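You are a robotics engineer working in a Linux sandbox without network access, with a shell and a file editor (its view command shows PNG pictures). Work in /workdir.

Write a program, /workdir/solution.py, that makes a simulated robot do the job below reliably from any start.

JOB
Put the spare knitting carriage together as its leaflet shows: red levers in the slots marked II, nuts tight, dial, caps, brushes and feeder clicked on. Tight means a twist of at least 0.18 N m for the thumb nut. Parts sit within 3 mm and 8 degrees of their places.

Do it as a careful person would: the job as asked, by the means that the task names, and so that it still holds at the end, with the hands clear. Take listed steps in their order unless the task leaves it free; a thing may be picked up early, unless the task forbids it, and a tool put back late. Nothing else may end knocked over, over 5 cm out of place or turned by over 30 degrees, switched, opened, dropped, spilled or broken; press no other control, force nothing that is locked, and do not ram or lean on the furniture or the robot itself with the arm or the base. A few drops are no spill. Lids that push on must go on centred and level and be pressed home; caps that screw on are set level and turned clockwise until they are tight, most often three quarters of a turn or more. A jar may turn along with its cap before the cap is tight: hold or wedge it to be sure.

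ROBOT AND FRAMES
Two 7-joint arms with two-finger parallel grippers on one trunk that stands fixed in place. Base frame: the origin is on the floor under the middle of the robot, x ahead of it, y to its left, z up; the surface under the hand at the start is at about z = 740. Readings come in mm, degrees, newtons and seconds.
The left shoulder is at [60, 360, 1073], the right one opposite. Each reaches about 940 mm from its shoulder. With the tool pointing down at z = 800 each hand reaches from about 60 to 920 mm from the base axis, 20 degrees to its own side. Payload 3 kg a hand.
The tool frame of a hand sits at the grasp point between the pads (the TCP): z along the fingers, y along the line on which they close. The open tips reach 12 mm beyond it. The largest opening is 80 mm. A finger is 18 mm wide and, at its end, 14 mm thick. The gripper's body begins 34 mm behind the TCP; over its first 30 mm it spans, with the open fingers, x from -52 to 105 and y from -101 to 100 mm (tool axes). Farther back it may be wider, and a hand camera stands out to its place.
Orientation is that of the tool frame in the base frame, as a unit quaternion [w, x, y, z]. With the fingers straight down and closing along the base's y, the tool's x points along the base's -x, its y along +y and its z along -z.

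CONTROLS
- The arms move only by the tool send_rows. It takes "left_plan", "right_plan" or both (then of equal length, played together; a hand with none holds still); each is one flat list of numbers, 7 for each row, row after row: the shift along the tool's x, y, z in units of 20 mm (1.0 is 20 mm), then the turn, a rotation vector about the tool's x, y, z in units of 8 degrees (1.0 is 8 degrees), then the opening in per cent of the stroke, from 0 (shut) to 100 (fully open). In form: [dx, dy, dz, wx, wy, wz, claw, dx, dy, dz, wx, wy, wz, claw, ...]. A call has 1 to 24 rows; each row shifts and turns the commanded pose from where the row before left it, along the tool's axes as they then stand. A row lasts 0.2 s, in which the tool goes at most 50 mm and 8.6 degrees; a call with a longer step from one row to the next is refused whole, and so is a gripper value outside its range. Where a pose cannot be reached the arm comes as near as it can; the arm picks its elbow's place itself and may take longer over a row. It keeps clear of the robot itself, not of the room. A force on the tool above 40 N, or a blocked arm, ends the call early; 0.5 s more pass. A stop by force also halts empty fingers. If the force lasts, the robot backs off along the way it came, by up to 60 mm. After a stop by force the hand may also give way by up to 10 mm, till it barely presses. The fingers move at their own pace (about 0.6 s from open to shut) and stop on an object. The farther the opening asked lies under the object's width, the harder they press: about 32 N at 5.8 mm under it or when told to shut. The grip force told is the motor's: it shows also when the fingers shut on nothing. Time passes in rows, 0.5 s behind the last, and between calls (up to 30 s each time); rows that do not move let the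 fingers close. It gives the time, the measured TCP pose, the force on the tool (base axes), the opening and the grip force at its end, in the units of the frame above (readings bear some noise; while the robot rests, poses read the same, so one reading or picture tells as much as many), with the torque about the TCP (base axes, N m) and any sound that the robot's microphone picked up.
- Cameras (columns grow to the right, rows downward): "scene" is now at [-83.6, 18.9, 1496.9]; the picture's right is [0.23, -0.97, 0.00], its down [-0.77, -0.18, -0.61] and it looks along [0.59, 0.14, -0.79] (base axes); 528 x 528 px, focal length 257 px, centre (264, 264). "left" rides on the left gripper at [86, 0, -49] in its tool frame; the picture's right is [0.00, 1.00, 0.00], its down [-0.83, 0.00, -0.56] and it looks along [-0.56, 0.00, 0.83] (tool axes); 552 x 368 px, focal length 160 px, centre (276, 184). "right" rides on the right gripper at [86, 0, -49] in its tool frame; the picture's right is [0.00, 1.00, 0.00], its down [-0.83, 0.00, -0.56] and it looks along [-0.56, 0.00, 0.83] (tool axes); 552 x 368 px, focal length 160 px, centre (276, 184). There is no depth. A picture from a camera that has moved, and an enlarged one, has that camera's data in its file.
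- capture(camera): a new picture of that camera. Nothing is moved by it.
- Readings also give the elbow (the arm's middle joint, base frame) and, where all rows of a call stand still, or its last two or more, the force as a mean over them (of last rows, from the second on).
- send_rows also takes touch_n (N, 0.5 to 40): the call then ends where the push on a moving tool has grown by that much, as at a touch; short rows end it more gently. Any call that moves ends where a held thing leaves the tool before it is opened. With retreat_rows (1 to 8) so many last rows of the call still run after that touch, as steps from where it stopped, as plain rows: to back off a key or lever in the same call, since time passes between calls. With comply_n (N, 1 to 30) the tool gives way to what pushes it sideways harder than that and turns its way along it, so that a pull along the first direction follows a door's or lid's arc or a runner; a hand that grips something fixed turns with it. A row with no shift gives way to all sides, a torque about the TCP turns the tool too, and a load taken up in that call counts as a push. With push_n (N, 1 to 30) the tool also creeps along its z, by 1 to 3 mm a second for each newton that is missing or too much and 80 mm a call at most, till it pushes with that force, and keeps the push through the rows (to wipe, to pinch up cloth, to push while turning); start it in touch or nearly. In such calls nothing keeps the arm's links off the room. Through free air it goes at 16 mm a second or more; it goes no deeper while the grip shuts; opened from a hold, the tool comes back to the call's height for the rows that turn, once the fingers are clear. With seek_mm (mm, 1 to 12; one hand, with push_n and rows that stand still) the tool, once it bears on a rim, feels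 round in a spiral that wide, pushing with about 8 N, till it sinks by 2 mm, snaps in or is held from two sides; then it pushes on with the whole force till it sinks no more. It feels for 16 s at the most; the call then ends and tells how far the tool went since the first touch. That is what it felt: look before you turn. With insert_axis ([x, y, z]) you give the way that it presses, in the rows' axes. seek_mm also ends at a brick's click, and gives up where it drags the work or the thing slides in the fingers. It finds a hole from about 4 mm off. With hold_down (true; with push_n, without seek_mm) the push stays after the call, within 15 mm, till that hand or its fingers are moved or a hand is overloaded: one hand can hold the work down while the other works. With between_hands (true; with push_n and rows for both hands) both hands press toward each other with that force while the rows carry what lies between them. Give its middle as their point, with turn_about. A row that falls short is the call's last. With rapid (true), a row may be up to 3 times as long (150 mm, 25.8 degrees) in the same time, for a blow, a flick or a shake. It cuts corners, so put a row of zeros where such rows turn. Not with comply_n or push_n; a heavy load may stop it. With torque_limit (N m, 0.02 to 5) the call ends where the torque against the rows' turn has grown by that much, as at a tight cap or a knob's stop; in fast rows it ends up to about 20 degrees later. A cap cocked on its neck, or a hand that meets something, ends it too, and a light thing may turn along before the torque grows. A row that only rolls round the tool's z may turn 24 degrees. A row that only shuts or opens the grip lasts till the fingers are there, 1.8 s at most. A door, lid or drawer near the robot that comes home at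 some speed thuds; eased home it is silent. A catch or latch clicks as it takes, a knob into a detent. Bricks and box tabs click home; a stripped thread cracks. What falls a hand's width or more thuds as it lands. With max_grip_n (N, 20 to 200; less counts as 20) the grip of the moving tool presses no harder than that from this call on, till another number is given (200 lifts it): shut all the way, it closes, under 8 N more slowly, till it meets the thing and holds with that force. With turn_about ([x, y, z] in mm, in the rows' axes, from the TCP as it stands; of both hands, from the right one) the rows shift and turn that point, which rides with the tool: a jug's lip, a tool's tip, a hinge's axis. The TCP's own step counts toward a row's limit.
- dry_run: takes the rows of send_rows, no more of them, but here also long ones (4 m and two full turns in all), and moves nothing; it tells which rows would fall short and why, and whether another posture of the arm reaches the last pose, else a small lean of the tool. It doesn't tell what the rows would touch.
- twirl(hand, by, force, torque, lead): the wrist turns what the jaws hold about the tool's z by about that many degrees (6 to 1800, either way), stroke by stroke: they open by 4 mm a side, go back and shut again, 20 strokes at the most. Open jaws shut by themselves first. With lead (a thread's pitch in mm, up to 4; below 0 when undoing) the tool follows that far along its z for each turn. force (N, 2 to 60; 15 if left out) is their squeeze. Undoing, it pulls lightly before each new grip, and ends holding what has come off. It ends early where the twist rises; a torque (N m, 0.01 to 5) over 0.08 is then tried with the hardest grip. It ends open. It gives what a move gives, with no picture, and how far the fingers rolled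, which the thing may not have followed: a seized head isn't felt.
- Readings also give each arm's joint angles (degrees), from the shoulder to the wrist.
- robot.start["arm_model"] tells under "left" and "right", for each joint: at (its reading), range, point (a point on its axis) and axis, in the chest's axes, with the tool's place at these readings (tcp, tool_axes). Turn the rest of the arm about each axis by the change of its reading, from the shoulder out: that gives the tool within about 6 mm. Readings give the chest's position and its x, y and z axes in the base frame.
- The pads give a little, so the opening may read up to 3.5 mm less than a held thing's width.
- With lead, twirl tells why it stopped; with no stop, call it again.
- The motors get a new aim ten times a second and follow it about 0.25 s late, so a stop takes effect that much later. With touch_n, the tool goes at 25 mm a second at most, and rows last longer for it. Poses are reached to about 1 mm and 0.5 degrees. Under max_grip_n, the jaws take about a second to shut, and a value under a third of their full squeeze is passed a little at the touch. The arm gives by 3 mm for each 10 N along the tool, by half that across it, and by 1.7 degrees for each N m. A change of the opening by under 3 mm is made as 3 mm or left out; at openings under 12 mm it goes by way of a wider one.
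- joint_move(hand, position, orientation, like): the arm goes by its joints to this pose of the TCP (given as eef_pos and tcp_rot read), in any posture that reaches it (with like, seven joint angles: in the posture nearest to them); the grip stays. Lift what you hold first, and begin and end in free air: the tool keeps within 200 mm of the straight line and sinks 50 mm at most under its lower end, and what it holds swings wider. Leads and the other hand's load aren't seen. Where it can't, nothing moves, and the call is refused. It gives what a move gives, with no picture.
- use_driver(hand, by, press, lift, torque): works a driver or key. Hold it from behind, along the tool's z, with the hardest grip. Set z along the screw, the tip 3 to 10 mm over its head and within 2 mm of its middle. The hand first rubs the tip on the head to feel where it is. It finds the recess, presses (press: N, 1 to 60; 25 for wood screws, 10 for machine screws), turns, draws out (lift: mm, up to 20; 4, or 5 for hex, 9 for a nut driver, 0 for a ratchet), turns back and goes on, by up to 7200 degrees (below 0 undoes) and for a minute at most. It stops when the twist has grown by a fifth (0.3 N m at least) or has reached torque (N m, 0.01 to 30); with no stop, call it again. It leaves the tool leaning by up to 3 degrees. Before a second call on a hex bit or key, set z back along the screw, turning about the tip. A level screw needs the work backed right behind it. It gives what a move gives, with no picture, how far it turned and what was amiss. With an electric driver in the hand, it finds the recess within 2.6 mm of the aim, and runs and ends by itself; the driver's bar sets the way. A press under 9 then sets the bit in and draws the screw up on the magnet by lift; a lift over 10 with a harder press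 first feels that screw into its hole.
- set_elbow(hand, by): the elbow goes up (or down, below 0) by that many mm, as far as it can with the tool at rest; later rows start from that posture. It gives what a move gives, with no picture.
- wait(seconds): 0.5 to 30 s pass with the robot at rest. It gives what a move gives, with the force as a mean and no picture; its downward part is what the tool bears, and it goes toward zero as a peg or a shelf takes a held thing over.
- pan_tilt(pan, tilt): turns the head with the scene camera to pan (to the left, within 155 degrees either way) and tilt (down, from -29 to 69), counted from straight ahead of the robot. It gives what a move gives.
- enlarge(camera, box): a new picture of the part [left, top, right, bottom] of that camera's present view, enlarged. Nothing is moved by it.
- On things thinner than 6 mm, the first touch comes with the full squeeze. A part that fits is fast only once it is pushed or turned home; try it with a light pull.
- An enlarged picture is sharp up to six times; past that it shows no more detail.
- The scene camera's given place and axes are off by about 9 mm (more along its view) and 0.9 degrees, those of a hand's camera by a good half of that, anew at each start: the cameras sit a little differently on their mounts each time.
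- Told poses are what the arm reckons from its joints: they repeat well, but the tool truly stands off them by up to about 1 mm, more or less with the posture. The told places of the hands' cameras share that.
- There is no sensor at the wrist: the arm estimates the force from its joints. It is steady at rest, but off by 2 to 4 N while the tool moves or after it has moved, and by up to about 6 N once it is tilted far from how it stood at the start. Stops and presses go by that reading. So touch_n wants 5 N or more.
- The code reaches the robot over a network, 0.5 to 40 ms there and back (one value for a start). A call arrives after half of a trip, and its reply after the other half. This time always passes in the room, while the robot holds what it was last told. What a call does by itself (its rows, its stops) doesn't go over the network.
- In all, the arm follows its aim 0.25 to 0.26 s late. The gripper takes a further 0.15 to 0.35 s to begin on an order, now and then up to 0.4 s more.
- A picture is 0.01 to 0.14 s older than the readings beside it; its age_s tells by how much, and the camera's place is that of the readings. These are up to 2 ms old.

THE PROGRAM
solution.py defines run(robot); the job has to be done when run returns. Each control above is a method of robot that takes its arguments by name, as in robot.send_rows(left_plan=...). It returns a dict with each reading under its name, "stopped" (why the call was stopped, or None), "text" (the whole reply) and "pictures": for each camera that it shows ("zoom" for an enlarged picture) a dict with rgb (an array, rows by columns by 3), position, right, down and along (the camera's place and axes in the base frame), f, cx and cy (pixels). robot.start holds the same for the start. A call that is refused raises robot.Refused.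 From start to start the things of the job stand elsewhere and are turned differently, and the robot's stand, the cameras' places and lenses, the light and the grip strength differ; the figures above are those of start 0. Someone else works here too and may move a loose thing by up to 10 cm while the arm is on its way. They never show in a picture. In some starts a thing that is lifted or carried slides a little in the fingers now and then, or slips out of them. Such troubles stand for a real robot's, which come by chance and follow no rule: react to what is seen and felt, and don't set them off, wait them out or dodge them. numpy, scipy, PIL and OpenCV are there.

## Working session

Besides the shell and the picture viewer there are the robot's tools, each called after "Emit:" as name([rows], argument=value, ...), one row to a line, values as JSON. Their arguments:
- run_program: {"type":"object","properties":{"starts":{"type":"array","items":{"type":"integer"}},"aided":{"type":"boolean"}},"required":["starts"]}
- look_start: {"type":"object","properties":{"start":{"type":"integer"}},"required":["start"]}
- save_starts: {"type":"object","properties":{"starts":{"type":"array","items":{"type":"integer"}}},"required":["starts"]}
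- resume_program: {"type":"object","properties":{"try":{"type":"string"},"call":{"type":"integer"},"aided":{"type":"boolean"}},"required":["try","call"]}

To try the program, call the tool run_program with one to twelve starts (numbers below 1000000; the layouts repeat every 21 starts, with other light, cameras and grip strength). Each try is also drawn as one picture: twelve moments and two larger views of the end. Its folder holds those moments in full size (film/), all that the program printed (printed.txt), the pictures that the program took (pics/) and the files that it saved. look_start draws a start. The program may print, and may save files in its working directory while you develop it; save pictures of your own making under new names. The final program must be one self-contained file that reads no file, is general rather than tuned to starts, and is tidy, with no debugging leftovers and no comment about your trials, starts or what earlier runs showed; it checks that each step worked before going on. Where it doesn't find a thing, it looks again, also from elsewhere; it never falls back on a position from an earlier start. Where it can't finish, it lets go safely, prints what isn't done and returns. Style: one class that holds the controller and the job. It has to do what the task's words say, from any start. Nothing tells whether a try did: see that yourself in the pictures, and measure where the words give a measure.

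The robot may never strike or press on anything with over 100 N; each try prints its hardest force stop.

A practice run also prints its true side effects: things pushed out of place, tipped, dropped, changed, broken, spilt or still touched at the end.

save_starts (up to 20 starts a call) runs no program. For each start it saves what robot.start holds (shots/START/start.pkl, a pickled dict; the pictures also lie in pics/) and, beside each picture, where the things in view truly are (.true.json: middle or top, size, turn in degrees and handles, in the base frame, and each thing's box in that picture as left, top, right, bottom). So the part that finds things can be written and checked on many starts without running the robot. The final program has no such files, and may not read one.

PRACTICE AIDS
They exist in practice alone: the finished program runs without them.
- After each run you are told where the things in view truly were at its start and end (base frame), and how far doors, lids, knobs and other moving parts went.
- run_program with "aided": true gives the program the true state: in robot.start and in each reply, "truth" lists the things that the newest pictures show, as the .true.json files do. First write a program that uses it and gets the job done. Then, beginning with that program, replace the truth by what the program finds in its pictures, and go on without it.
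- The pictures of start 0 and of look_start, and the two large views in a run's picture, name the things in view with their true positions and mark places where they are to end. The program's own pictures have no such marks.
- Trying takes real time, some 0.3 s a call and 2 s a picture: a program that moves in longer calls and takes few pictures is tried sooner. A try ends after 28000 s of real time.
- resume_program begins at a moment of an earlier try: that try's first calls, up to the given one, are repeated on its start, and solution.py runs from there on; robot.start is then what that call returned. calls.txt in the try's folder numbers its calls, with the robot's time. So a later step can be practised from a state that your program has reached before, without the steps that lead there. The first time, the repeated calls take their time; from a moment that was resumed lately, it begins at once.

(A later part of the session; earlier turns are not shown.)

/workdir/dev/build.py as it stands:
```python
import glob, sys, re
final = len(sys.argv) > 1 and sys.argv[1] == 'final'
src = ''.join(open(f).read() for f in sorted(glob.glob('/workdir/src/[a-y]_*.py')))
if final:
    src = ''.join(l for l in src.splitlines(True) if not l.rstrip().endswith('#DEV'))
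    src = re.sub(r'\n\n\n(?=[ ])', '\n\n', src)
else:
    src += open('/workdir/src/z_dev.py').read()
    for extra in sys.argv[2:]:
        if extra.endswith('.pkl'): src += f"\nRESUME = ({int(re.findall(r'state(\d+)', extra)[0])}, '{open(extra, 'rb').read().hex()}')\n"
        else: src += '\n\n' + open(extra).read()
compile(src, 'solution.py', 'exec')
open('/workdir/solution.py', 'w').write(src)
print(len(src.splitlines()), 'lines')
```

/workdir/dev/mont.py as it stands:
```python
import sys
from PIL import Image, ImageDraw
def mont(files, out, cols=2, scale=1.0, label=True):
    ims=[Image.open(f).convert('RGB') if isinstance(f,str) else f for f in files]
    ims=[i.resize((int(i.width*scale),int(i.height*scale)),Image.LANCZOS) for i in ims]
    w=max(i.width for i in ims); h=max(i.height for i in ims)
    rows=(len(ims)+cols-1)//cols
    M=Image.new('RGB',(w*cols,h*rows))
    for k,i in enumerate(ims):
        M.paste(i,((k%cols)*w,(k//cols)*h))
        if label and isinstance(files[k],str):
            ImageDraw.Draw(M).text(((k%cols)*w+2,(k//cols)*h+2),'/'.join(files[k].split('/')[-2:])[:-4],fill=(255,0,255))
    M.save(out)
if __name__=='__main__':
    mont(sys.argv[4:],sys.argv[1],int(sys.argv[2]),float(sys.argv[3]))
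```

Emit:
run_program(starts=[73,74,75,77,78,79,80,82])

```text
start 73: the program ran to its end; ended at 3297 s after 1368 calls; force stops 0; side effects: none; picture: runs/034_start73/film.png
truly, at the start (base frame, mm): raising cam middle [480.0, 25.0, 747.0], turned -151.0 degrees; stitch cam middle [442.0, -122.0, 747.0], turned 37.0 degrees; stitch cam middle [411.0, -386.0, 747.0], turned 168.0 degrees; loose hold lever middle [922.0, -377.0, 756.0], turned -175.0 degrees; loose slip lever middle [912.0, -181.0, 756.0], turned -90.0 degrees; loose hold lever middle [692.0, -474.0, 756.0], turned -99.0 degrees; loose slip lever middle [598.0, -356.0, 756.0], turned -7.0 degrees; carriage cover middle [676.0, 347.0, 759.0], turned 74.0 degrees; dial ring middle [361.0, -233.0, 744.0], turned 55.0 degrees; loose carriage handle middle [817.0, 468.0, 766.0], turned -81.0 degrees; counter tripper middle [333.0, -133.0, 749.0], turned 95.0 degrees; sinker plate middle [474.0, 217.0, 747.0], turned 101.0 degrees; numbered dial middle [641.0, -301.0, 748.0], turned 159.0 degrees; handle cap middle [746.0, -384.0, 748.0], turned 95.0 degrees; handle cap middle [498.0, -50.0, 748.0], turned -158.0 degrees; thumb nut middle [576.0, -121.0, 750.0], turned -163.0 degrees
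truly, at the end (base frame, mm): raising cam middle [692.0, 50.0, 769.0], turned -90.0 degrees; stitch cam middle [633.0, 13.0, 769.0], turned -91.0 degrees; stitch cam middle [633.0, 86.0, 769.0], turned -90.0 degrees; loose hold lever middle [630.0, 138.0, 778.0], turned 90.0 degrees; loose slip lever middle [698.0, -38.0, 778.0], turned -90.0 degrees; loose hold lever middle [630.0, -38.0, 778.0], turned -90.0 degrees; loose slip lever middle [699.0, 138.0, 778.0], turned 90.0 degrees; carriage cover middle [676.0, 347.0, 759.0], turned 74.0 degrees; dial ring middle [361.0, -233.0, 744.0], turned 55.0 degrees; loose carriage handle middle [817.0, 468.0, 766.0], turned -81.0 degrees; counter tripper middle [333.0, -133.0, 749.0], turned 95.0 degrees; sinker plate middle [474.0, 217.0, 747.0], turned 101.0 degrees; numbered dial middle [620.0, -230.0, 748.0], turned -177.0 degrees; handle cap middle [746.0, -384.0, 748.0], turned 95.0 degrees; handle cap middle [496.0, -49.0, 748.0], turned -161.0 degrees; thumb nut middle [576.0, -121.0, 750.0], turned -163.0 degrees
 80  149s DROPPED the stitch cam slipped out of the fingers [547.50 -45.90 806.60]
146  266s DROPPED the raising cam slipped out of the fingers [692.50 50.60 828.30]
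213  410s DROPPED the hold lever slipped out of the fingers [600.20 -38.50 833.40]
303  608s DROPPED the hold lever slipped out of the fingers [533.70 -94.80 808.20]
359  714s DROPPED the slip lever slipped out of the fingers [689.10 94.60 866.80]
863 2234s TROUBLE clear away the stitch cam - the fingers did not close well on the stitch cam
891 2312s TROUBLE clear away the stitch cam - the fingers did not close well on the stitch cam
917 2369s TROUBLE clear away the stitch cam - the fingers did not close well on the stitch cam
941 2416s TROUBLE clear away the stitch cam - the fingers did not close well on the stitch cam
970 2482s TROUBLE clear away the stitch cam - the fingers did not close well on the stitch cam
1001 2569s TROUBLE clear away the stitch cam - the fingers did not close well on the stitch cam
1221 3010s DROPPED the slip lever slipped out of the fingers [652.70 -220.30 807.00]
1249 3078s DROPPED the dial slipped out of the fingers [645.20 -255.00 794.80]
1297 3160s DROPPED the nut slipped out of the fingers [700.40 -222.90 793.40]
1368 3297s EXCEPTION Traceback (most recent call last):
  Fi "solution.py", line 2169, in assemble
    checkpoint(self)  #DEV
    ~~~~~~~~~~^^^^^^
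  File "solution.py", line 2300, in checkpoint
    raise SystemExit('dev time limit')
SystemExit: dev time limit

start 74: the program ran to its end; ended at 2866 s after 1245 calls; force stops 0; side effects: none; picture: runs/034_start74/film.png
truly, at the start (base frame, mm): raising cam middle [648.0, -23.0, 747.0], turned 123.0 degrees; stitch cam middle [604.0, -302.0, 747.0], turned -161.0 degrees; stitch cam middle [453.0, -110.0, 747.0], turned 176.0 degrees; loose hold lever middle [593.0, -247.0, 756.0], turned -18.0 degrees; loose slip lever middle [508.0, 25.0, 756.0], turned -93.0 degrees; loose hold lever middle [728.0, -64.0, 756.0], turned -158.0 degrees; loose slip lever middle [688.0, -174.0, 756.0], turned -49.0 degrees; carriage cover middle [665.0, 463.0, 759.0], turned -86.0 degrees; dial ring middle [458.0, 135.0, 744.0], turned -130.0 degrees; loose carriage handle middle [819.0, 439.0, 766.0], turned 83.0 degrees; counter tripper middle [804.0, -266.0, 749.0], turned 13.0 degrees; sinker plate middle [459.0, 383.0, 747.0], turned -59.0 degrees; numbered dial middle [729.0, -241.0, 748.0], turned 49.0 degrees; handle cap middle [645.0, -85.0, 748.0], turned -77.0 degrees; handle cap middle [545.0, 83.0, 748.0], turned -130.0 degrees; thumb nut middle [386.0, -36.0, 750.0], turned 135.0 degrees
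truly, at the end (base frame, mm): raising cam middle [743.0, 150.0, 769.0], turned -90.0 degrees; stitch cam middle [682.0, 186.0, 769.0], turned -89.0 degrees; stitch cam middle [683.0, 115.0, 769.0], turned -90.0 degrees; loose hold lever middle [680.0, 63.0, 778.0], turned -90.0 degrees; loose slip lever middle [749.0, 62.0, 778.0], turned -90.0 degrees; loose hold lever middle [680.0, 238.0, 778.0], turned 90.0 degrees; loose slip lever middle [748.0, 238.0, 778.0], turned 90.0 degrees; carriage cover middle [714.0, 151.0, 781.0], turned -90.0 degrees; dial ring middle [689.0, 151.0, 790.0], turned 5.0 degrees; loose carriage handle middle [763.0, 266.0, 796.0], turned 89.0 degrees; counter tripper middle [767.0, 151.0, 795.0], turned -90.0 degrees; sinker plate middle [459.0, 383.0, 747.0], turned -59.0 degrees; numbered dial middle [689.0, 150.0, 803.0], turned 19.0 degrees; handle cap middle [645.0, -85.0, 748.0], turned -77.0 degrees; handle cap middle [545.0, 83.0, 748.0], turned -130.0 degrees; thumb nut middle [386.0, -36.0, 750.0], turned 135.0 degrees
 62  124s DROPPED the stitch cam slipped out of the fingers [424.10 14.70 802.30]
204  431s DROPPED the hold lever slipped out of the fingers [643.10 -102.60 826.20]
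297  618s DROPPED the slip lever slipped out of the fingers [656.50 159.70 841.00]
383  841s DROPPED the slip lever slipped out of the fingers [726.70 67.50 863.90]
557 1170s DROPPED the tripper slipped out of the fingers [601.40 3.40 812.60]
641 1370s DROPPED the ring slipped out of the fingers [687.80 150.80 852.20]
744 1550s DROPPED the handle slipped out of the fingers [752.00 231.30 892.30]
869 1892s TROUBLE find the handle - a handle was not found
991 2194s TROUBLE find the handle - a handle was not found
1114 2526s TROUBLE find the handle - a handle was not found
1242 2842s TROUBLE find the handle - a handle was not found
Giving up: there seems to be no way to find the handle.
Not done: find the handle, check the tripper, fit a handle, fit a cap, fit a cap, fit a sinker plate, fit a nut, run a nut down, fit a nut, run a nut down, tighten a nut, tighten a nut, fit a feeder, fit a brush, fit a brush.

start 75: the program ran to its end; ended at 2124 s after 1134 calls; force stops 0; side effects: none; picture: runs/034_start75/film.png
truly, at the start (base frame, mm): raising cam middle [354.0, 160.0, 747.0], turned 64.0 degrees; stitch cam middle [487.0, -46.0, 747.0], turned -45.0 degrees; stitch cam middle [627.0, -142.0, 747.0], turned -56.0 degrees; loose hold lever middle [486.0, 53.0, 756.0], turned 87.0 degrees; loose slip lever middle [553.0, -104.0, 756.0], turned -46.0 degrees; loose hold lever middle [515.0, -281.0, 756.0], turned -157.0 degrees; loose slip lever middle [298.0, -19.0, 756.0], turned 33.0 degrees; carriage cover middle [627.0, 448.0, 759.0], turned -82.0 degrees; dial ring middle [905.0, -152.0, 744.0], turned -131.0 degrees; loose carriage handle middle [856.0, 479.0, 766.0], turned 4.0 degrees; counter tripper middle [511.0, -224.0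, 749.0], turned -115.0 degrees; sinker plate middle [405.0, 384.0, 758.0], turned -25.0 degrees; numbered dial middle [754.0, -275.0, 748.0], turned -172.0 degrees; handle cap middle [800.0, -151.0, 748.0], turned -54.0 degrees; handle cap middle [448.0, -114.0, 748.0], turned -83.0 degrees; thumb nut middle [736.0, -50.0, 750.0], turned 134.0 degrees
truly, at the end (base frame, mm): stitch cam middle [632.0, 114.0, 769.0], turned -90.0 degrees; stitch cam middle [633.0, 186.0, 769.0], turned -90.0 degrees; loose hold lever middle [630.0, 238.0, 778.0], turned 90.0 degrees; loose slip lever middle [698.0, 62.0, 778.0], turned -91.0 degrees; loose hold lever middle [629.0, 63.0, 778.0], turned -90.0 degrees; carriage cover middle [663.0, 150.0, 781.0], turned -90.0 degrees; dial ring middle [639.0, 150.0, 790.0], turned 164.0 degrees; loose carriage handle middle [674.0, 150.0, 812.0], turned -90.0 degrees; counter tripper middle [715.0, 151.0, 795.0], turned -90.0 degrees; sinker plate middle [555.0, 151.0, 769.0], turned -91.0 degrees; numbered dial middle [639.0, 150.0, 803.0], turned 156.0 degrees; handle cap middle [675.0, 82.0, 802.0], turned -45.0 degrees; handle cap middle [675.0, 218.0, 802.0], turned -53.0 degrees; thumb nut middle [568.0, 194.0, 774.0], turned -73.0 degrees; brush wheel middle [543.0, 70.0, 774.0], turned 26.0 degrees; thumb nut middle [568.0, 108.0, 774.0], turned 170.0 degrees
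 61  117s DROPPED the brush slipped out of the fingers [701.80 -13.50 817.30]
115  217s DROPPED the stitch cam slipped out of the fingers [588.80 65.90 814.40]
181  339s DROPPED the raising cam slipped out of the fingers [613.30 152.30 854.80]
347  634s DROPPED the cover slipped out of the fingers [661.20 271.80 885.90]
448  859s DROPPED the tripper slipped out of the fingers [583.00 -78.20 795.70]
506  977s DROPPED the ring slipped out of the fingers [787.30 -154.50 807.10]
651 1219s DROPPED the sinker plate slipped out of the fingers [526.10 175.10 854.10]
747 1428s DROPPED the nut slipped out of the fingers [552.90 175.90 825.10]
1002 1880s DROPPED the brush slipped out of the fingers [435.40 85.70 805.70]
The carriage is put together.

start 77: the program ran to its end; ended at 3082 s after 1203 calls; force stops 0; side effects: none; picture: runs/034_start77/film.png
truly, at the start (base frame, mm): raising cam middle [402.0, 194.0, 747.0], turned 151.0 degrees; stitch cam middle [566.0, -88.0, 747.0], turned -88.0 degrees; stitch cam middle [652.0, -128.0, 747.0], turned -90.0 degrees; loose hold lever middle [560.0, -283.0, 756.0], turned -138.0 degrees; loose slip lever middle [462.0, 205.0, 756.0], turned 86.0 degrees; loose hold lever middle [450.0, -190.0, 756.0], turned 30.0 degrees; loose slip lever middle [468.0, 7.0, 756.0], turned 19.0 degrees; carriage cover middle [659.0, 457.0, 759.0], turned -88.0 degrees; dial ring middle [448.0, -92.0, 744.0], turned -55.0 degrees; loose carriage handle middle [893.0, 518.0, 766.0], turned -160.0 degrees; counter tripper middle [650.0, -211.0, 749.0], turned -9.0 degrees; sinker plate middle [462.0, 386.0, 756.0], turned 175.0 degrees; numbered dial middle [379.0, -196.0, 748.0], turned 130.0 degrees; handle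 cap middle [757.0, -173.0, 748.0], turned -21.0 degrees; handle cap middle [753.0, -99.0, 748.0], turned 42.0 degrees; thumb nut middle [483.0, 83.0, 750.0], turned -61.0 degrees
truly, at the end (base frame, mm): raising cam middle [693.0, 200.0, 769.0], turned -90.0 degrees; stitch cam middle [633.0, 235.0, 769.0], turned -90.0 degrees; stitch cam middle [634.0, 163.0, 769.0], turned -91.0 degrees; loose hold lever middle [630.0, 287.0, 778.0], turned 90.0 degrees; loose slip lever middle [700.0, 111.0, 778.0], turned -90.0 degrees; loose hold lever middle [630.0, 111.0, 778.0], turned -90.0 degrees; loose slip lever middle [699.0, 287.0, 778.0], turned 90.0 degrees; carriage cover middle [665.0, 199.0, 781.0], turned -90.0 degrees; dial ring middle [640.0, 199.0, 790.0], turned 22.0 degrees; loose carriage handle middle [761.0, 242.0, 766.0], turned 109.0 degrees; counter tripper middle [746.0, 215.0, 749.0], turned -83.0 degrees; sinker plate middle [462.0, 386.0, 756.0], turned 175.0 degrees; numbered dial middle [640.0, 199.0, 803.0], turned -133.0 degrees; handle cap middle [757.0, -173.0, 748.0], turned -21.0 degrees; handle cap middle [753.0, -99.0, 748.0], turned 42.0 degrees; thumb nut middle [483.0, 83.0, 750.0], turned -61.0 degrees
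117  204s DROPPED the hold lever slipped out of the fingers [619.70 275.10 845.70]
160  306s DROPPED the hold lever slipped out of the fingers [525.50 -40.20 803.80]
230  500s TROUBLE find the hold lever - the left hand did not arrive (the arm fell short)
258  560s DROPPED the hold lever slipped out of the fingers [630.50 301.80 829.50]
406  952s DROPPED the slip lever slipped out of the fingers [403.30 189.40 791.40]
563 1257s DROPPED the cover slipped out of the fingers [675.10 276.30 876.30]
746 1678s DROPPED the tripper slipped out of the fingers [671.10 -0.70 806.80]
882 1936s DROPPED the handle slipped out of the fingers [674.20 198.70 888.50]
1203 3082s EXCEPTION Traceback (most recent call last):
  Fi "solution.py", line 2169, in assemble
    checkpoint(self)  #DEV
    ~~~~~~~~~~^^^^^^
  File "solution.py", line 2300, in checkpoint
    raise SystemExit('dev time limit')
SystemExit: dev time limit

start 78: the program ran to its end; ended at 1987 s after 1102 calls; force stops 0; side effects: none; picture: runs/034_start78/film.png
truly, at the start (base frame, mm): raising cam middle [459.0, -44.0, 747.0], turned 43.0 degrees; stitch cam middle [480.0, 122.0, 747.0], turned -77.0 degrees; stitch cam middle [398.0, -173.0, 747.0], turned 34.0 degrees; loose hold lever middle [653.0, -265.0, 756.0], turned -86.0 degrees; loose slip lever middle [735.0, -168.0, 756.0], turned 157.0 degrees; loose hold lever middle [854.0, -315.0, 756.0], turned -70.0 degrees; loose slip lever middle [445.0, 44.0, 756.0], turned 19.0 degrees; carriage cover middle [688.0, 453.0, 759.0], turned -90.0 degrees; dial ring middle [543.0, -171.0, 744.0], turned -101.0 degrees; loose carriage handle middle [808.0, 526.0, 766.0], turned -76.0 degrees; counter tripper middle [763.0,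 -240.0, 749.0], turned 1.0 degrees; sinker plate middle [471.0, 336.0, 747.0], turned -72.0 degrees; numbered dial middle [919.0, -194.0, 748.0], turned 5.0 degrees; handle cap middle [804.0, -111.0, 748.0], turned 7.0 degrees; handle cap middle [653.0, -25.0, 748.0], turned 119.0 degrees; thumb nut middle [586.0, -27.0, 750.0], turned 78.0 degrees
truly, at the end (base frame, mm): raising cam middle [692.0, 150.0, 769.0], turned -90.0 degrees; stitch cam middle [633.0, 185.0, 769.0], turned -90.0 degrees; stitch cam middle [633.0, 114.0, 769.0], turned -90.0 degrees; loose hold lever middle [629.0, 237.0, 778.0], turned 90.0 degrees; loose slip lever middle [699.0, 61.0, 778.0], turned -90.0 degrees; loose hold lever middle [630.0, 62.0, 778.0], turned -90.0 degrees; loose slip lever middle [698.0, 237.0, 778.0], turned 90.0 degrees; carriage cover middle [663.0, 149.0, 781.0], turned -90.0 degrees; dial ring middle [639.0, 149.0, 790.0], turned 16.0 degrees; loose carriage handle middle [674.0, 149.0, 812.0], turned -90.0 degrees; counter tripper middle [715.0, 149.0, 795.0], turned -90.0 degrees; sinker plate middle [555.0, 149.0, 769.0], turned -90.0 degrees; numbered dial middle [638.0, 149.0, 803.0], turned 56.0 degrees; handle cap middle [674.0, 217.0, 802.0], turned 4.0 degrees; handle cap middle [675.0, 81.0, 802.0], turned 141.0 degrees; thumb nut middle [567.0, 106.0, 774.0], turned 81.0 degrees
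137  243s DROPPED the hold lever slipped out of the fingers [579.40 80.10 833.30]
246  424s DROPPED the slip lever slipped out of the fingers [699.60 47.00 827.40]
354  608s DROPPED the ring slipped out of the fingers [610.70 58.70 838.90]
419  730s DROPPED the dial slipped out of the fingers [692.60 -129.30 785.80]
455  804s DROPPED the dial slipped out of the fingers [662.90 40.80 838.70]
652 1194s DROPPED the cap slipped out of the fingers [685.20 -12.20 811.70]
1022 1861s DROPPED the feeder slipped out of the fingers [543.70 148.50 829.80]
The carriage is put together.

start 79: the program ran to its end; ended at 3024 s after 1516 calls; force stops 0; side effects: none; picture: runs/034_start79/film.png
truly, at the start (base frame, mm): raising cam middle [405.0, 294.0, 747.0], turned -157.0 degrees; stitch cam middle [343.0, -29.0, 747.0], turned -89.0 degrees; stitch cam middle [461.0, 11.0, 747.0], turned 121.0 degrees; loose hold lever middle [871.0, 7.0, 756.0], turned -54.0 degrees; loose slip lever middle [470.0, 237.0, 756.0], turned -34.0 degrees; loose hold lever middle [554.0, -55.0, 756.0], turned -77.0 degrees; loose slip lever middle [497.0, 86.0, 756.0], turned 27.0 degrees; carriage cover middle [608.0, 557.0, 759.0], turned -59.0 degrees; dial ring middle [703.0, -27.0, 744.0], turned 20.0 degrees; loose carriage handle middle [872.0, 593.0, 766.0], turned 34.0 degrees; counter tripper middle [767.0, 49.0, 749.0], turned -150.0 degrees; sinker plate middle [396.0, 533.0, 754.0], turned 119.0 degrees; numbered dial middle [643.0, -139.0, 748.0], turned 70.0 degrees; handle cap middle [498.0, -55.0, 748.0], turned -113.0 degrees; handle cap middle [800.0, -32.0, 748.0], turned 49.0 degrees; thumb nut middle [864.0, -133.0, 750.0], turned 135.0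 degrees
truly, at the end (base frame, mm): raising cam middle [692.0, 250.0, 769.0], turned -90.0 degrees; stitch cam middle [632.0, 285.0, 769.0], turned -90.0 degrees; stitch cam middle [632.0, 214.0, 769.0], turned -90.0 degrees; loose hold lever middle [629.0, 162.0, 778.0], turned -90.0 degrees; loose slip lever middle [698.0, 162.0, 778.0], turned -90.0 degrees; loose hold lever middle [629.0, 337.0, 778.0], turned 90.0 degrees; loose slip lever middle [699.0, 338.0, 778.0], turned 90.0 degrees; carriage cover middle [662.0, 250.0, 781.0], turned -90.0 degrees; dial ring middle [638.0, 249.0, 790.0], turned 82.0 degrees; loose carriage handle middle [674.0, 249.0, 812.0], turned -90.0 degrees; counter tripper middle [714.0, 249.0, 795.0], turned -90.0 degrees; sinker plate middle [555.0, 249.0, 769.0], turned -91.0 degrees; numbered dial middle [639.0, 250.0, 803.0], turned -56.0 degrees; handle cap middle [675.0, 318.0, 802.0], turned -82.0 degrees; handle cap middle [675.0, 182.0, 802.0], turned 33.0 degrees; thumb nut middle [568.0, 207.0, 774.0], turned -98.0 degrees
 79  146s DROPPED the stitch cam slipped out of the fingers [566.40 136.90 813.70]
226  428s DROPPED the hold lever slipped out of the fingers [632.40 139.20 829.40]
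303  630s TROUBLE fit a hold lever - the fingers did not close well on the hold lever
479 1012s DROPPED the tripper slipped out of the fingers [671.20 45.60 789.70]
617 1350s DROPPED the dial slipped out of the fingers [640.20 45.90 817.00]
746 1603s DROPPED the handle slipped out of the fingers [713.20 617.50 832.80]
817 1717s DROPPED the cap slipped out of the fingers [695.50 141.00 839.90]
985 2043s DROPPED the nut slipped out of the fingers [563.90 196.10 837.60]
1269 2559s DROPPED the feeder slipped out of the fingers [592.40 298.30 828.50]
1357 2695s DROPPED the brush slipped out of the fingers [544.20 169.70 826.30]
The carriage is put together.

start 80: the program ran to its end; ended at 2407 s after 1244 calls; force stops 0; side effects: none; picture: runs/034_start80/film.png
truly, at the start (base frame, mm): raising cam middle [471.0, 320.0, 747.0], turned -127.0 degrees; stitch cam middle [351.0, 44.0, 747.0], turned 67.0 degrees; stitch cam middle [435.0, 73.0, 747.0], turned -1.0 degrees; loose hold lever middle [530.0, 50.0, 756.0], turned 90.0 degrees; loose slip lever middle [782.0, -165.0, 756.0], turned -3.0 degrees; loose hold lever middle [470.0, 170.0, 756.0], turned 17.0 degrees; loose slip lever middle [586.0, -239.0, 756.0], turned -120.0 degrees; carriage cover middle [623.0, 537.0, 759.0], turned 95.0 degrees; dial ring middle [628.0, 23.0, 744.0], turned 96.0 degrees; loose carriage handle middle [863.0, 625.0, 766.0], turned -155.0 degrees; counter tripper middle [531.0, -27.0, 749.0], turned -140.0 degrees; sinker plate middle [386.0, 429.0, 749.0], turned -169.0 degrees; numbered dial middle [733.0, 68.0, 748.0], turned 0.0 degrees; handle cap middle [880.0, -139.0, 748.0], turned 58.0 degrees; handle cap middle [856.0, -64.0, 748.0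], turned -105.0 degrees; thumb nut middle [455.0, 246.0, 750.0], turned 83.0 degrees
truly, at the end (base frame, mm): raising cam middle [694.0, 249.0, 769.0], turned 90.0 degrees; stitch cam middle [634.0, 213.0, 769.0], turned -90.0 degrees; stitch cam middle [633.0, 286.0, 769.0], turned -90.0 degrees; loose hold lever middle [630.0, 162.0, 778.0], turned -91.0 degrees; loose slip lever middle [700.0, 162.0, 778.0], turned -90.0 degrees; loose hold lever middle [630.0, 337.0, 778.0], turned 90.0 degrees; loose slip lever middle [700.0, 337.0, 778.0], turned 90.0 degrees; carriage cover middle [664.0, 250.0, 781.0], turned -90.0 degrees; dial ring middle [640.0, 250.0, 790.0], turned 161.0 degrees; loose carriage handle middle [676.0, 250.0, 812.0], turned 90.0 degrees; counter tripper middle [717.0, 250.0, 795.0], turned -90.0 degrees; sinker plate middle [555.0, 250.0, 769.0], turned -89.0 degrees; numbered dial middle [639.0, 250.0, 803.0], turned 85.0 degrees; handle cap middle [675.0, 182.0, 802.0], turned 35.0 degrees; thumb nut middle [568.0, 207.0, 774.0], turned 71.0 degrees; brush wheel middle [545.0, 168.0, 774.0], turned 73.0 degrees
156  269s DROPPED the slip lever slipped out of the fingers [686.80 284.90 861.10]
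242  526s DROPPED the raising cam slipped out of the fingers [492.00 164.90 797.90]
430  906s DROPPED the tripper slipped out of the fingers [654.40 171.10 860.10]
457  972s DROPPED the tripper slipped out of the fingers [580.90 181.20 833.90]
542 1132s DROPPED the dial slipped out of the fingers [651.80 226.60 848.60]
645 1320s DROPPED the cap slipped out of the fingers [505.30 223.20 828.50]
1050 2052s DROPPED the feeder slipped out of the fingers [668.90 15.30 786.30]
1156 2236s DROPPED the brush slipped out of the fingers [614.10 102.50 814.20]
1204 2340s TROUBLE fit a brush - the fingers did not close well on the brush
The carriage is put together.

start 82: the program ran to its end; ended at 2568 s after 1332 calls; force stops 0; side effects: none; picture: runs/034_start82/film.png
truly, at the start (base frame, mm): raising cam middle [761.0, -137.0, 747.0], turned -169.0 degrees; stitch cam middle [708.0, -296.0, 747.0], turned -9.0 degrees; stitch cam middle [446.0, -68.0, 747.0], turned 85.0 degrees; loose hold lever middle [830.0, -100.0, 756.0], turned -124.0 degrees; loose slip lever middle [653.0, -106.0, 756.0], turned 163.0 degrees; loose hold lever middle [791.0, -203.0, 756.0], turned -26.0 degrees; loose slip lever middle [601.0, -155.0, 756.0], turned 161.0 degrees; carriage cover middle [735.0, 493.0, 759.0], turned -83.0 degrees; dial ring middle [694.0, -205.0, 744.0], turned 28.0 degrees; loose carriage handle middle [926.0, 454.0, 766.0], turned 169.0 degrees; counter tripper middle [626.0, -256.0, 749.0], turned 152.0 degrees; sinker plate middle [460.0, 244.0, 747.0], turned 14.0 degrees; numbered dial middle [527.0, -188.0, 748.0], turned -90.0 degrees; handle cap middle [718.0, -77.0, 748.0], turned -8.0 degrees; handle cap middle [512.0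, 66.0, 748.0], turned -35.0 degrees; thumb nut middle [901.0, -190.0, 750.0], turned -52.0 degrees
truly, at the end (base frame, mm): raising cam middle [742.0, 149.0, 769.0], turned -90.0 degrees; stitch cam middle [682.0, 113.0, 769.0], turned -90.0 degrees; stitch cam middle [682.0, 186.0, 769.0], turned -90.0 degrees; loose hold lever middle [679.0, 237.0, 778.0], turned 90.0 degrees; loose slip lever middle [748.0, 237.0, 778.0], turned 90.0 degrees; loose hold lever middle [680.0, 62.0, 778.0], turned -90.0 degrees; loose slip lever middle [749.0, 62.0, 778.0], turned -90.0 degrees; carriage cover middle [712.0, 150.0, 781.0], turned -90.0 degrees; dial ring middle [688.0, 149.0, 790.0], turned 44.0 degrees; loose carriage handle middle [724.0, 149.0, 812.0], turned 90.0 degrees; counter tripper middle [764.0, 149.0, 795.0], turned -90.0 degrees; sinker plate middle [605.0, 149.0, 769.0], turned -90.0 degrees; numbered dial middle [689.0, 150.0, 803.0], turned -14.0 degrees; handle cap middle [725.0, 82.0, 802.0], turned -6.0 degrees; handle cap middle [725.0, 218.0, 802.0], turned -17.0 degrees; thumb nut middle [618.0, 193.0, 774.0], turned 143.0 degrees
205  428s DROPPED the hold lever slipped out of the fingers [698.50 -101.70 797.70]
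234  501s DROPPED the hold lever slipped out of the fingers [709.50 -87.00 813.30]
360  729s DROPPED the slip lever slipped out of the fingers [658.90 -62.30 825.70]
413  826s DROPPED the cover slipped out of the fingers [732.10 255.40 881.80]
511 1041s DROPPED the tripper slipped out of the fingers [626.60 -162.40 780.10]
558 1138s DROPPED the tripper slipped out of the fingers [689.90 27.60 843.00]
630 1268s DROPPED the ring slipped out of the fingers [687.60 72.80 857.00]
730 1452s DROPPED the handle slipped out of the fingers [795.70 455.60 828.40]
930 1852s DROPPED the nut slipped out of the fingers [691.40 -104.80 791.70]
1256 2428s DROPPED the brush slipped out of the fingers [596.20 66.20 826.10]
The carriage is put together.
```

```bash
cd /workdir && python3 dev/build.py dev >/dev/null; g(){ grep -E "MOVE|INJECT|TROUBLE|LOCATED|PUSH|LOST|bad grasp|MAKE ROOM" runs/$1/notes.txt | sed -E 's/ cost / c/; s/\.[0-9]{2}//g' | cut -c1-170; }; g 034_start73 | awk '$1>=340 && $1<=1210'
```

```text
343  682s MOVE 5 slip lever fit right c17 [8 0 0] from [597 -356 739] to [699 137 761] tilts 0 0
357  710s INJECT slip lever at [43 5 105] pitch 2
381  762s LOCATED slip lever 0 tilt 135 yaw 115 [657 1 769]
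381  762s PUSH slip lever right located True c200 [680 35 802] [-34 -38 0] up [-0 -0 -0]
408  856s LOCATED slip lever 0 tilt 132 yaw 123 [655 2 771]
408  856s PUSH slip lever left located True c203 [666 41 803] [-22 -45 0] up [-0 -0 -0]
432  943s LOCATED slip lever 0 tilt 132 yaw 120 [655 1 770]
432  943s PUSH slip lever left located True c203 [670 45 802] [-24 -44 0] up [-0 -0 -0]
432  943s MAKE ROOM for slip lever by stitch cam 0 fitted
448 1012s LOCATED slip lever 0 tilt 132 yaw 119 [655 1 771]
448 1012s PUSH slip lever left located True c200 [682 39 803] [-35 -37 0] up [-0 -0 -0]
469 1075s LOCATED slip lever 0 tilt 131 yaw 119 [660 3 771]
469 1075s PUSH slip lever right located True c202 [680 45 802] [-29 -41 0] up [-0 -0 -0]
496 1153s LOCATED slip lever 0 tilt 127 yaw 114 [661 3 771]
496 1153s PUSH slip lever right located True c169 [663 49 801] [-14 -46 0] up [-0 -0 -0]
496 1153s MAKE ROOM for slip lever by hold lever 6 fitted
511 1201s LOCATED slip lever 0 tilt 127 yaw 114 [661 3 770]
511 1201s MOVE 3 hold lever fetch left c16 [0 0 0] from [630 -38 761] to [445 45 739] tilts 0 0
526 1246s PUSH slip lever right located True c158 [663 50 800] [-13 -46 0] up [-0 -0 -0]
552 1310s LOCATED slip lever 0 tilt 126 yaw 112 [660 1 771]
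552 1310s PUSH slip lever left located True c160 [663 48 801] [-14 -46 0] up [-0 -0 -0]
618 1500s LOCATED slip lever 0 tilt 126 yaw 111 [660 1 771]
618 1500s PUSH slip lever left located True c167 [664 48 801] [-14 -43 0] up [-0 -0 -0]
618 1500s MAKE ROOM for slip lever by stitch cam 15 
633 1553s LOCATED slip lever 0 tilt 126 yaw 111 [660 1 770]
633 1553s PUSH slip lever left located True c167 [664 47 800] [-14 -43 0] up [-0 -0 -0]
656 1623s LOCATED slip lever 0 tilt 125 yaw 108 [661 1 771]
656 1623s PUSH slip lever right located True c166 [654 44 801] [-3 -41 0] up [-0 -0 -0]
683 1707s LOCATED slip lever 0 tilt 126 yaw 111 [660 1 771]
683 1707s PUSH slip lever left located True c169 [674 40 801] [-26 -39 0] up [-0 -0 -0]
683 1707s MAKE ROOM for slip lever by raising cam 16 fitted
698 1758s LOCATED slip lever 0 tilt 127 yaw 111 [660 1 771]
698 1758s MOVE 2 raising cam fetch right c26 [0 0 0 8 0] from [693 49 761] to [620 -205 739] tilts 0 0
713 1806s PUSH slip lever left located True c167 [685 34 801] [-37 -32 0] up [-0 -0 -0]
736 1861s LOCATED slip lever 0 tilt 130 yaw 116 [657 1 771]
736 1861s PUSH slip lever left located True c198 [644 35 803] [3 -38 0] up [-0 -0 -0]
775 1967s LOCATED slip lever 0 tilt 130 yaw 109 [658 0 771]
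775 1967s PUSH slip lever right located True c200 [684 38 802] [-36 -36 0] up [-0 -0 -0]
801 2045s LOCATED slip lever 0 tilt 126 yaw 108 [660 1 770]
801 2045s PUSH slip lever right located True c171 [686 33 800] [-38 -31 0] up [-0 -0 -0]
828 2124s LOCATED slip lever 0 tilt 127 yaw 108 [659 0 771]
828 2124s PUSH slip lever left located True c171 [684 29 801] [-42 -32 0] up [-0 -0 -0]
852 2196s LOCATED slip lever 0 tilt 134 yaw 116 [642 -5 770]
852 2196s MOVE 2 stitch cam fetch right c41 [0 0 24 8 -5] from [633 14 761] to [495 20 739] tilts 0 0
860 2230s bad grasp None [-0 0 0]
863 2234s TROUBLE clear away the stitch cam - the fingers did not close well on the stitch cam
879 2268s LOCATED stitch cam 0 tilt 4 yaw 1 [632 13 769]
879 2268s MOVE 2 stitch cam fetch right c44 [0 0 24 8 5] from [632 13 762] to [495 20 739] tilts 4 0
888 2308s bad grasp None [0 0 0]
891 2312s TROUBLE clear away the stitch cam - the fingers did not close well on the stitch cam
907 2347s LOCATED stitch cam 0 tilt 1 yaw 1 [632 13 769]
907 2347s MOVE 2 stitch cam fetch left c51 [0 0 24 8 5] from [632 13 761] to [495 20 739] tilts 1 0
914 2365s bad grasp None [-0 0 -0]
917 2369s TROUBLE clear away the stitch cam - the fingers did not close well on the stitch cam
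931 2396s LOCATED stitch cam 0 tilt 1 yaw -0 [633 13 769]
931 2396s MOVE 2 stitch cam fetch left c52 [-28 7 24] from [632 13 761] to [495 20 739] tilts 1 0
938 2412s bad grasp None [-1 0 -0]
941 2416s TROUBLE clear away the stitch cam - the fingers did not close well on the stitch cam
957 2447s LOCATED stitch cam 0 tilt 0 yaw 1 [633 13 769]
957 2447s MOVE 2 stitch cam fetch right c52 [28 -7 24] from [633 13 761] to [495 20 739] tilts 0 0
967 2478s bad grasp None [-1 0 -0]
970 2482s TROUBLE clear away the stitch cam - the fingers did not close well on the stitch cam
989 2523s LOCATED stitch cam 0 tilt 1 yaw 0 [633 13 769]
989 2523s MOVE 2 stitch cam fetch right c59 [-28 7 24] from [633 13 761] to [495 20 739] tilts 1 0
998 2564s bad grasp None [-1 -0 0]
1001 2569s TROUBLE clear away the stitch cam - the fingers did not close well on the stitch cam
1017 2602s LOCATED stitch cam 0 tilt 2 yaw 1 [633 14 769]
1017 2602s MOVE 2 stitch cam fetch right c58 [0 0 8 8 -5] from [633 14 762] to [495 20 739] tilts 2 0
1023 2625s MOVE 2 stitch cam fetch right c65 [-15 0 24 6 -5] from [633 14 762] to [495 20 739] tilts 4 0
1036 2650s MOVE 2 slip lever fetch right c70 [-28 48 -58 0 47 14] from [652 -0 781] to [482 -148 758] tilts 134 58
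1053 2684s LOCATED slip lever 0 tilt 89 yaw 158 [652 -19 771]
1053 2684s PUSH slip lever right located True c166 [640 5 786] [10 -23 0] up [-0 0 0]
1074 2741s LOCATED slip lever 0 tilt 72 yaw 178 [653 -25 772]
1074 2741s MOVE 2 slip lever fetch right c47 [-28 48 0 0 44 14] from [669 -26 767] to [470 -155 739] tilts 72 0
1104 2809s LOCATED slip lever 0 tilt 0 yaw 178 [471 -154 755]
1124 2849s LOCATED stitch cam 1 tilt 0 yaw -0 [632 85 769]
1124 2849s MOVE 2 stitch cam fit right c9 [0 0 0] from [495 20 739] to [633 13 761] tilts 0 0
1148 2894s MOVE 3 raising cam fit right c10 [0 0 0] from [620 -205 739] to [692 50 761] tilts 0 0
1166 2917s MOVE 4 hold lever fit left c0 [0 0 0] from [445 45 739] to [629 -37 761] tilts 0 0
1186 2947s MOVE 5 slip lever fit left c2 [0 0 0] from [471 -154 739] to [700 137 761] tilts 0 0
1206 2982s MOVE 6 slip lever fetch right c62 [-28 -21 -24] from [910 -182 739] to [645 -205 739] tilts 0 0
```

```bash
cd /workdir && ls runs/034_start73/f3[6-9]*.jpg runs/034_start73/f4[0-5]*.jpg | tr '\n' ' '; python3 dev/mont.py /tmp/m.png 3 1 runs/034_start73/f381.jpg runs/034_start73/f408.jpg runs/034_start73/f432.jpg runs/034_start73/f448.jpg runs/034_start73/f552.jpg runs/034_start73/f852.jpg; grep "pushed to" runs/034_start73/notes.txt | cut -c1-150
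```

```text
runs/034_start73/f369.jpg runs/034_start73/f370.jpg runs/034_start73/f371.jpg runs/034_start73/f372.jpg runs/034_start73/f375.jpg runs/034_start73/f376.jpg runs/034_start73/f380.jpg runs/034_start73/f381.jpg runs/034_start73/f396.jpg runs/034_start73/f397.jpg runs/034_start73/f398.jpg runs/034_start73/f399.jpg runs/034_start73/f402.jpg runs/034_start73/f403.jpg runs/034_start73/f407.jpg runs/034_start73/f408.jpg runs/034_start73/f419.jpg runs/034_start73/f420.jpg runs/034_start73/f421.jpg runs/034_start73/f422.jpg runs/034_start73/f425.jpg runs/034_start73/f426.jpg runs/034_start73/f431.jpg runs/034_start73/f432.jpg runs/034_start73/f438.jpg runs/034_start73/f439.jpg runs/034_start73/f440.jpg runs/034_start73/f441.jpg runs/034_start73/f444.jpg runs/034_start73/f448.jpg runs/034_start73/f459.jpg 387  815s pushed to [654.30 6.60 808.20] touch 
412  903s pushed to [649.50 4.00 810.50] touch 
452 1044s pushed to [653.70 7.50 810.30] touch 
476 1113s pushed to [659.10 11.60 808.10] touch 
532 1268s pushed to [654.40 14.30 807.40] touch 
556 1340s pushed to [654.20 16.20 806.60] touch 
639 1592s pushed to [656.30 15.80 806.80] touch 
663 1664s pushed to [651.90 12.80 808.20] touch 
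719 1829s pushed to [657.90 10.40 805.90] touch 
740 1893s pushed to [648.50 11.60 808.30] touch 
781 2004s pushed to [657.30 11.80 807.20] touch 
808 2084s pushed to [659.70 12.60 804.40] touch 
832 2156s pushed to [649.60 2.50 802.80] touch 
1057 2711s pushed to [652.00 -18.90 788.10]  
```

View /tmp/m.png

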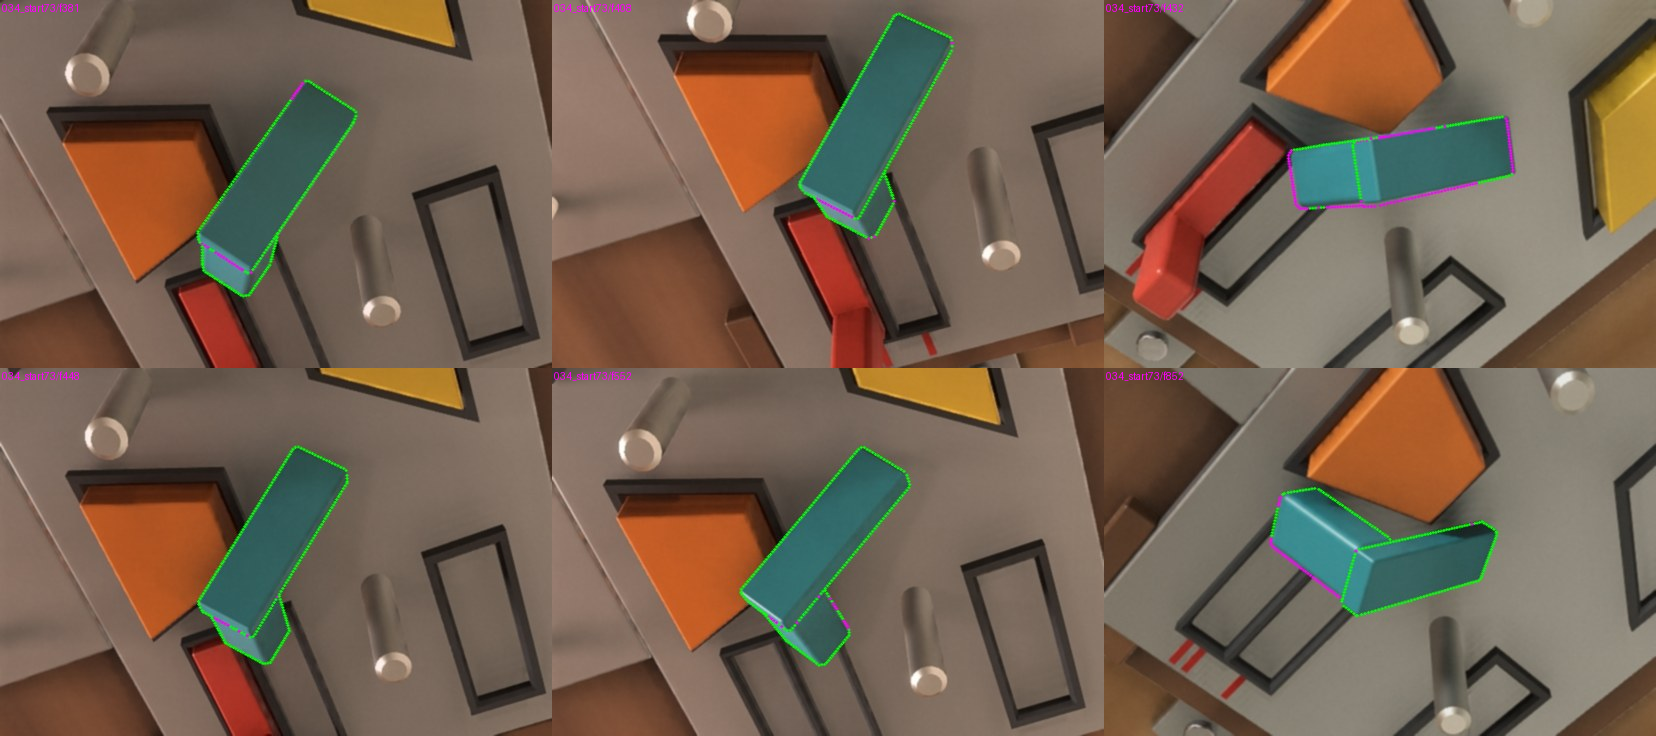

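```bash
cd /workdir; g(){ grep -E "MOVE|INJECT|TROUBLE|LOCATED|PUSH|LOST|bad grasp|MAKE ROOM|$2" runs/$1/notes.txt | sed -E 's/ cost / c/; s/([0-9]{2})\.[0-9]{2}/\1/g' | cut -c1-230; }; g 034_start74 leads | awk '$1>=725 && $1<=870'; echo; g 034_start77 xxx | awk '$1>=865'; ls runs/034_start74/f7[5-9]*.jpg | tr '\n' ' '
```

```text
729 1525s MOVE 11 handle fit left c1.71 [0 0 0] from [819 438 739] to [724 149 785] tilts 0.02 0.00
742 1547s INJECT handle at [74 117 121] pitch -9.80
755 1558s leads handle [[0.31 106 753 211 796] [0.19 7.03 784 254 759] [0.17 9.81 686 264 772] [0.14 11 836 203 771] [0.13 1.13 836 313 766] [0.10 97 830 142 768]]
764 1584s leads handle [[0.25 9.61 790 321 785] [0.21 3.60 759 216 801] [0.14 78 843 192 773] [0.12 10 748 146 820] [0.11 8.45 827 129 764] [0.08 8.65 845 249 763]]
774 1613s leads handle [[0.33 17 840 239 756] [0.29 3.83 763 250 773] [0.27 16 828 165 768] [0.24 5.66 760 171 799] [0.12 17 865 199 801] [0.03 19 813 306 747]]
783 1638s leads handle [[0.30 1.82 769 213 790] [0.29 12 836 218 760] [0.25 4.46 723 261 774] [0.15 97 814 253 736] [0.14 6.96 704 178 796] [0.12 97 799 163 770]]
792 1663s leads handle [[0.26 3.93 768 250 782] [0.19 10 833 248 782] [0.14 112 845 203 781] [0.13 6.32 701 271 767] [0.09 2.62 831 318 774] [0.03 7.38 807 151 763]]
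801 1689s leads handle [[0.31 91 763 216 797] [0.14 105 850 236 773] [0.13 5.52 788 259 760] [0.10 7.52 751 152 793] [0.09 9.79 835 163 761] [0.09 13 848 313 769]]
859 1851s leads handle [[0.35 98 742 219 804] [0.35 93 787 260 772] [0.15 3.84 854 209 770] [0.13 8.78 677 258 775] [0.11 92 840 135 766] [0.06 9.52 844 301 765]]
864 1878s leads handle [[0.46 7.86 717 251 802] [0.45 14 653 251 791]]
869 1892s leads handle [[0.34 15 649 250 794] [0.32 15 708 257 813]]
869 1892s LOST handle [751 230 873]
869 1892s TROUBLE find the handle - a handle was not found

869 1917s MOVE 11 handle fit left c1.70 [0 0 0] from [695 570 739] to [674 199 785] tilts 0.00 0.02
880 1932s INJECT handle at [37 28 132] pitch -9.11
900 1978s LOCATED handle 0.78 tilt 94 yaw -143 [715 222 796]
900 1978s PUSH handle left located True c180 [719 126 816] [-3.20 26 0.00] up [0.80 0.60 -0.08]
923 2048s LOCATED handle 0.80 tilt 94 yaw -142 [715 222 795]
923 2048s PUSH handle left located True c182 [696 129 816] [3.73 26 0.00] up [0.79 0.60 -0.08]
946 2117s LOCATED handle 0.80 tilt 94 yaw -142 [715 222 796]
946 2117s PUSH handle left located True c184 [720 120 816] [-3.31 26 0.00] up [0.79 0.60 -0.08]
946 2117s MAKE ROOM for handle by tripper 6.95 fitted
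962 2171s LOCATED handle 0.79 tilt 94 yaw -142 [715 222 795]
962 2171s MOVE 10 tripper fetch left c40 [0 0 0 0 5] from [707 198 785] to [437 195 739] tilts 0.02 0.00
965 2194s PUSH tripper left located True c186 [701 222 808] [17 -19 -0.00] up [0.00 0.00 1.00]
987 2245s LOCATED tripper 0.93 tilt 52 yaw -0.57 [720 197 791]
987 2245s PUSH tripper left located True c217 [699 225 815] [14 -25 0.00] up [0.79 -0.01 0.61]
1010 2326s LOCATED tripper 0.92 tilt 53 yaw -0.25 [720 197 791]
1010 2326s PUSH tripper left located True c215 [708 226 816] [6.95 -26 0.00] up [0.80 -0.00 0.60]
1035 2417s LOCATED tripper 0.93 tilt 51 yaw -1.97 [720 197 791]
1035 2417s PUSH tripper left located True c212 [732 225 816] [-15 -25 0.00] up [0.78 -0.03 0.62]
1059 2510s LOCATED tripper 0.93 tilt 52 yaw -0.17 [720 197 791]
1059 2510s PUSH tripper left located True c217 [709 220 816] [6.93 -26 0.00] up [0.80 -0.00 0.60]
1083 2594s LOCATED tripper 0.93 tilt 53 yaw -2.18 [720 197 791]
1083 2594s PUSH tripper left located True c221 [684 207 816] [31 -10 0.00] up [0.81 -0.05 0.59]
1106 2682s LOCATED tripper 0.90 tilt 94 yaw -5.15 [725 196 790]
1106 2682s PUSH handle left located True c175 [619 255 815] [24 -10 -0.00] up [0.79 0.60 -0.08]
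1129 2767s LOCATED handle 0.78 tilt 94 yaw -142 [717 220 795]
1129 2767s PUSH tripper left located True c228 [703 218 813] [21 -15 0.00] up [0.99 -0.09 -0.08]
1153 2846s LOCATED tripper 0.79 tilt 89 yaw 34 [745 214 748]
1169 2915s LOCATED tripper 0.83 tilt 89 yaw 122 [745 214 748]
1185 2985s LOCATED tripper 0.84 tilt 89 yaw 90 [745 214 748]
1201 3041s LOCATED tripper 0.84 tilt 88 yaw 96 [745 214 748]
runs/034_start74/f750.jpg runs/034_start74/f751.jpg runs/034_start74/f752.jpg runs/034_start74/f753.jpg runs/034_start74/f754.jpg runs/034_start74/f755.jpg runs/034_start74/f759.jpg runs/034_start74/f760.jpg runs/034_start74/f761.jpg runs/034_start74/f762.jpg runs/034_start74/f763.jpg runs/034_start74/f764.jpg runs/034_start74/f769.jpg runs/034_start74/f770.jpg runs/034_start74/f771.jpg runs/034_start74/f772.jpg runs/034_start74/f773.jpg runs/034_start74/f774.jpg runs/034_start74/f778.jpg runs/034_start74/f779.jpg runs/034_start74/f780.jpg runs/034_start74/f781.jpg runs/034_start74/f782.jpg runs/034_start74/f783.jpg runs/034_start74/f787.jpg runs/034_start74/f788.jpg runs/034_start74/f789.jpg runs/034_start74/f790.jpg runs/034_start74/f791.jpg runs/034_start74/f792.jpg runs/034_start74/f796.jpg runs/034_start74/f797.jpg runs/034_start74/f798.jpg runs/034_start74/f799.jpg 
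```

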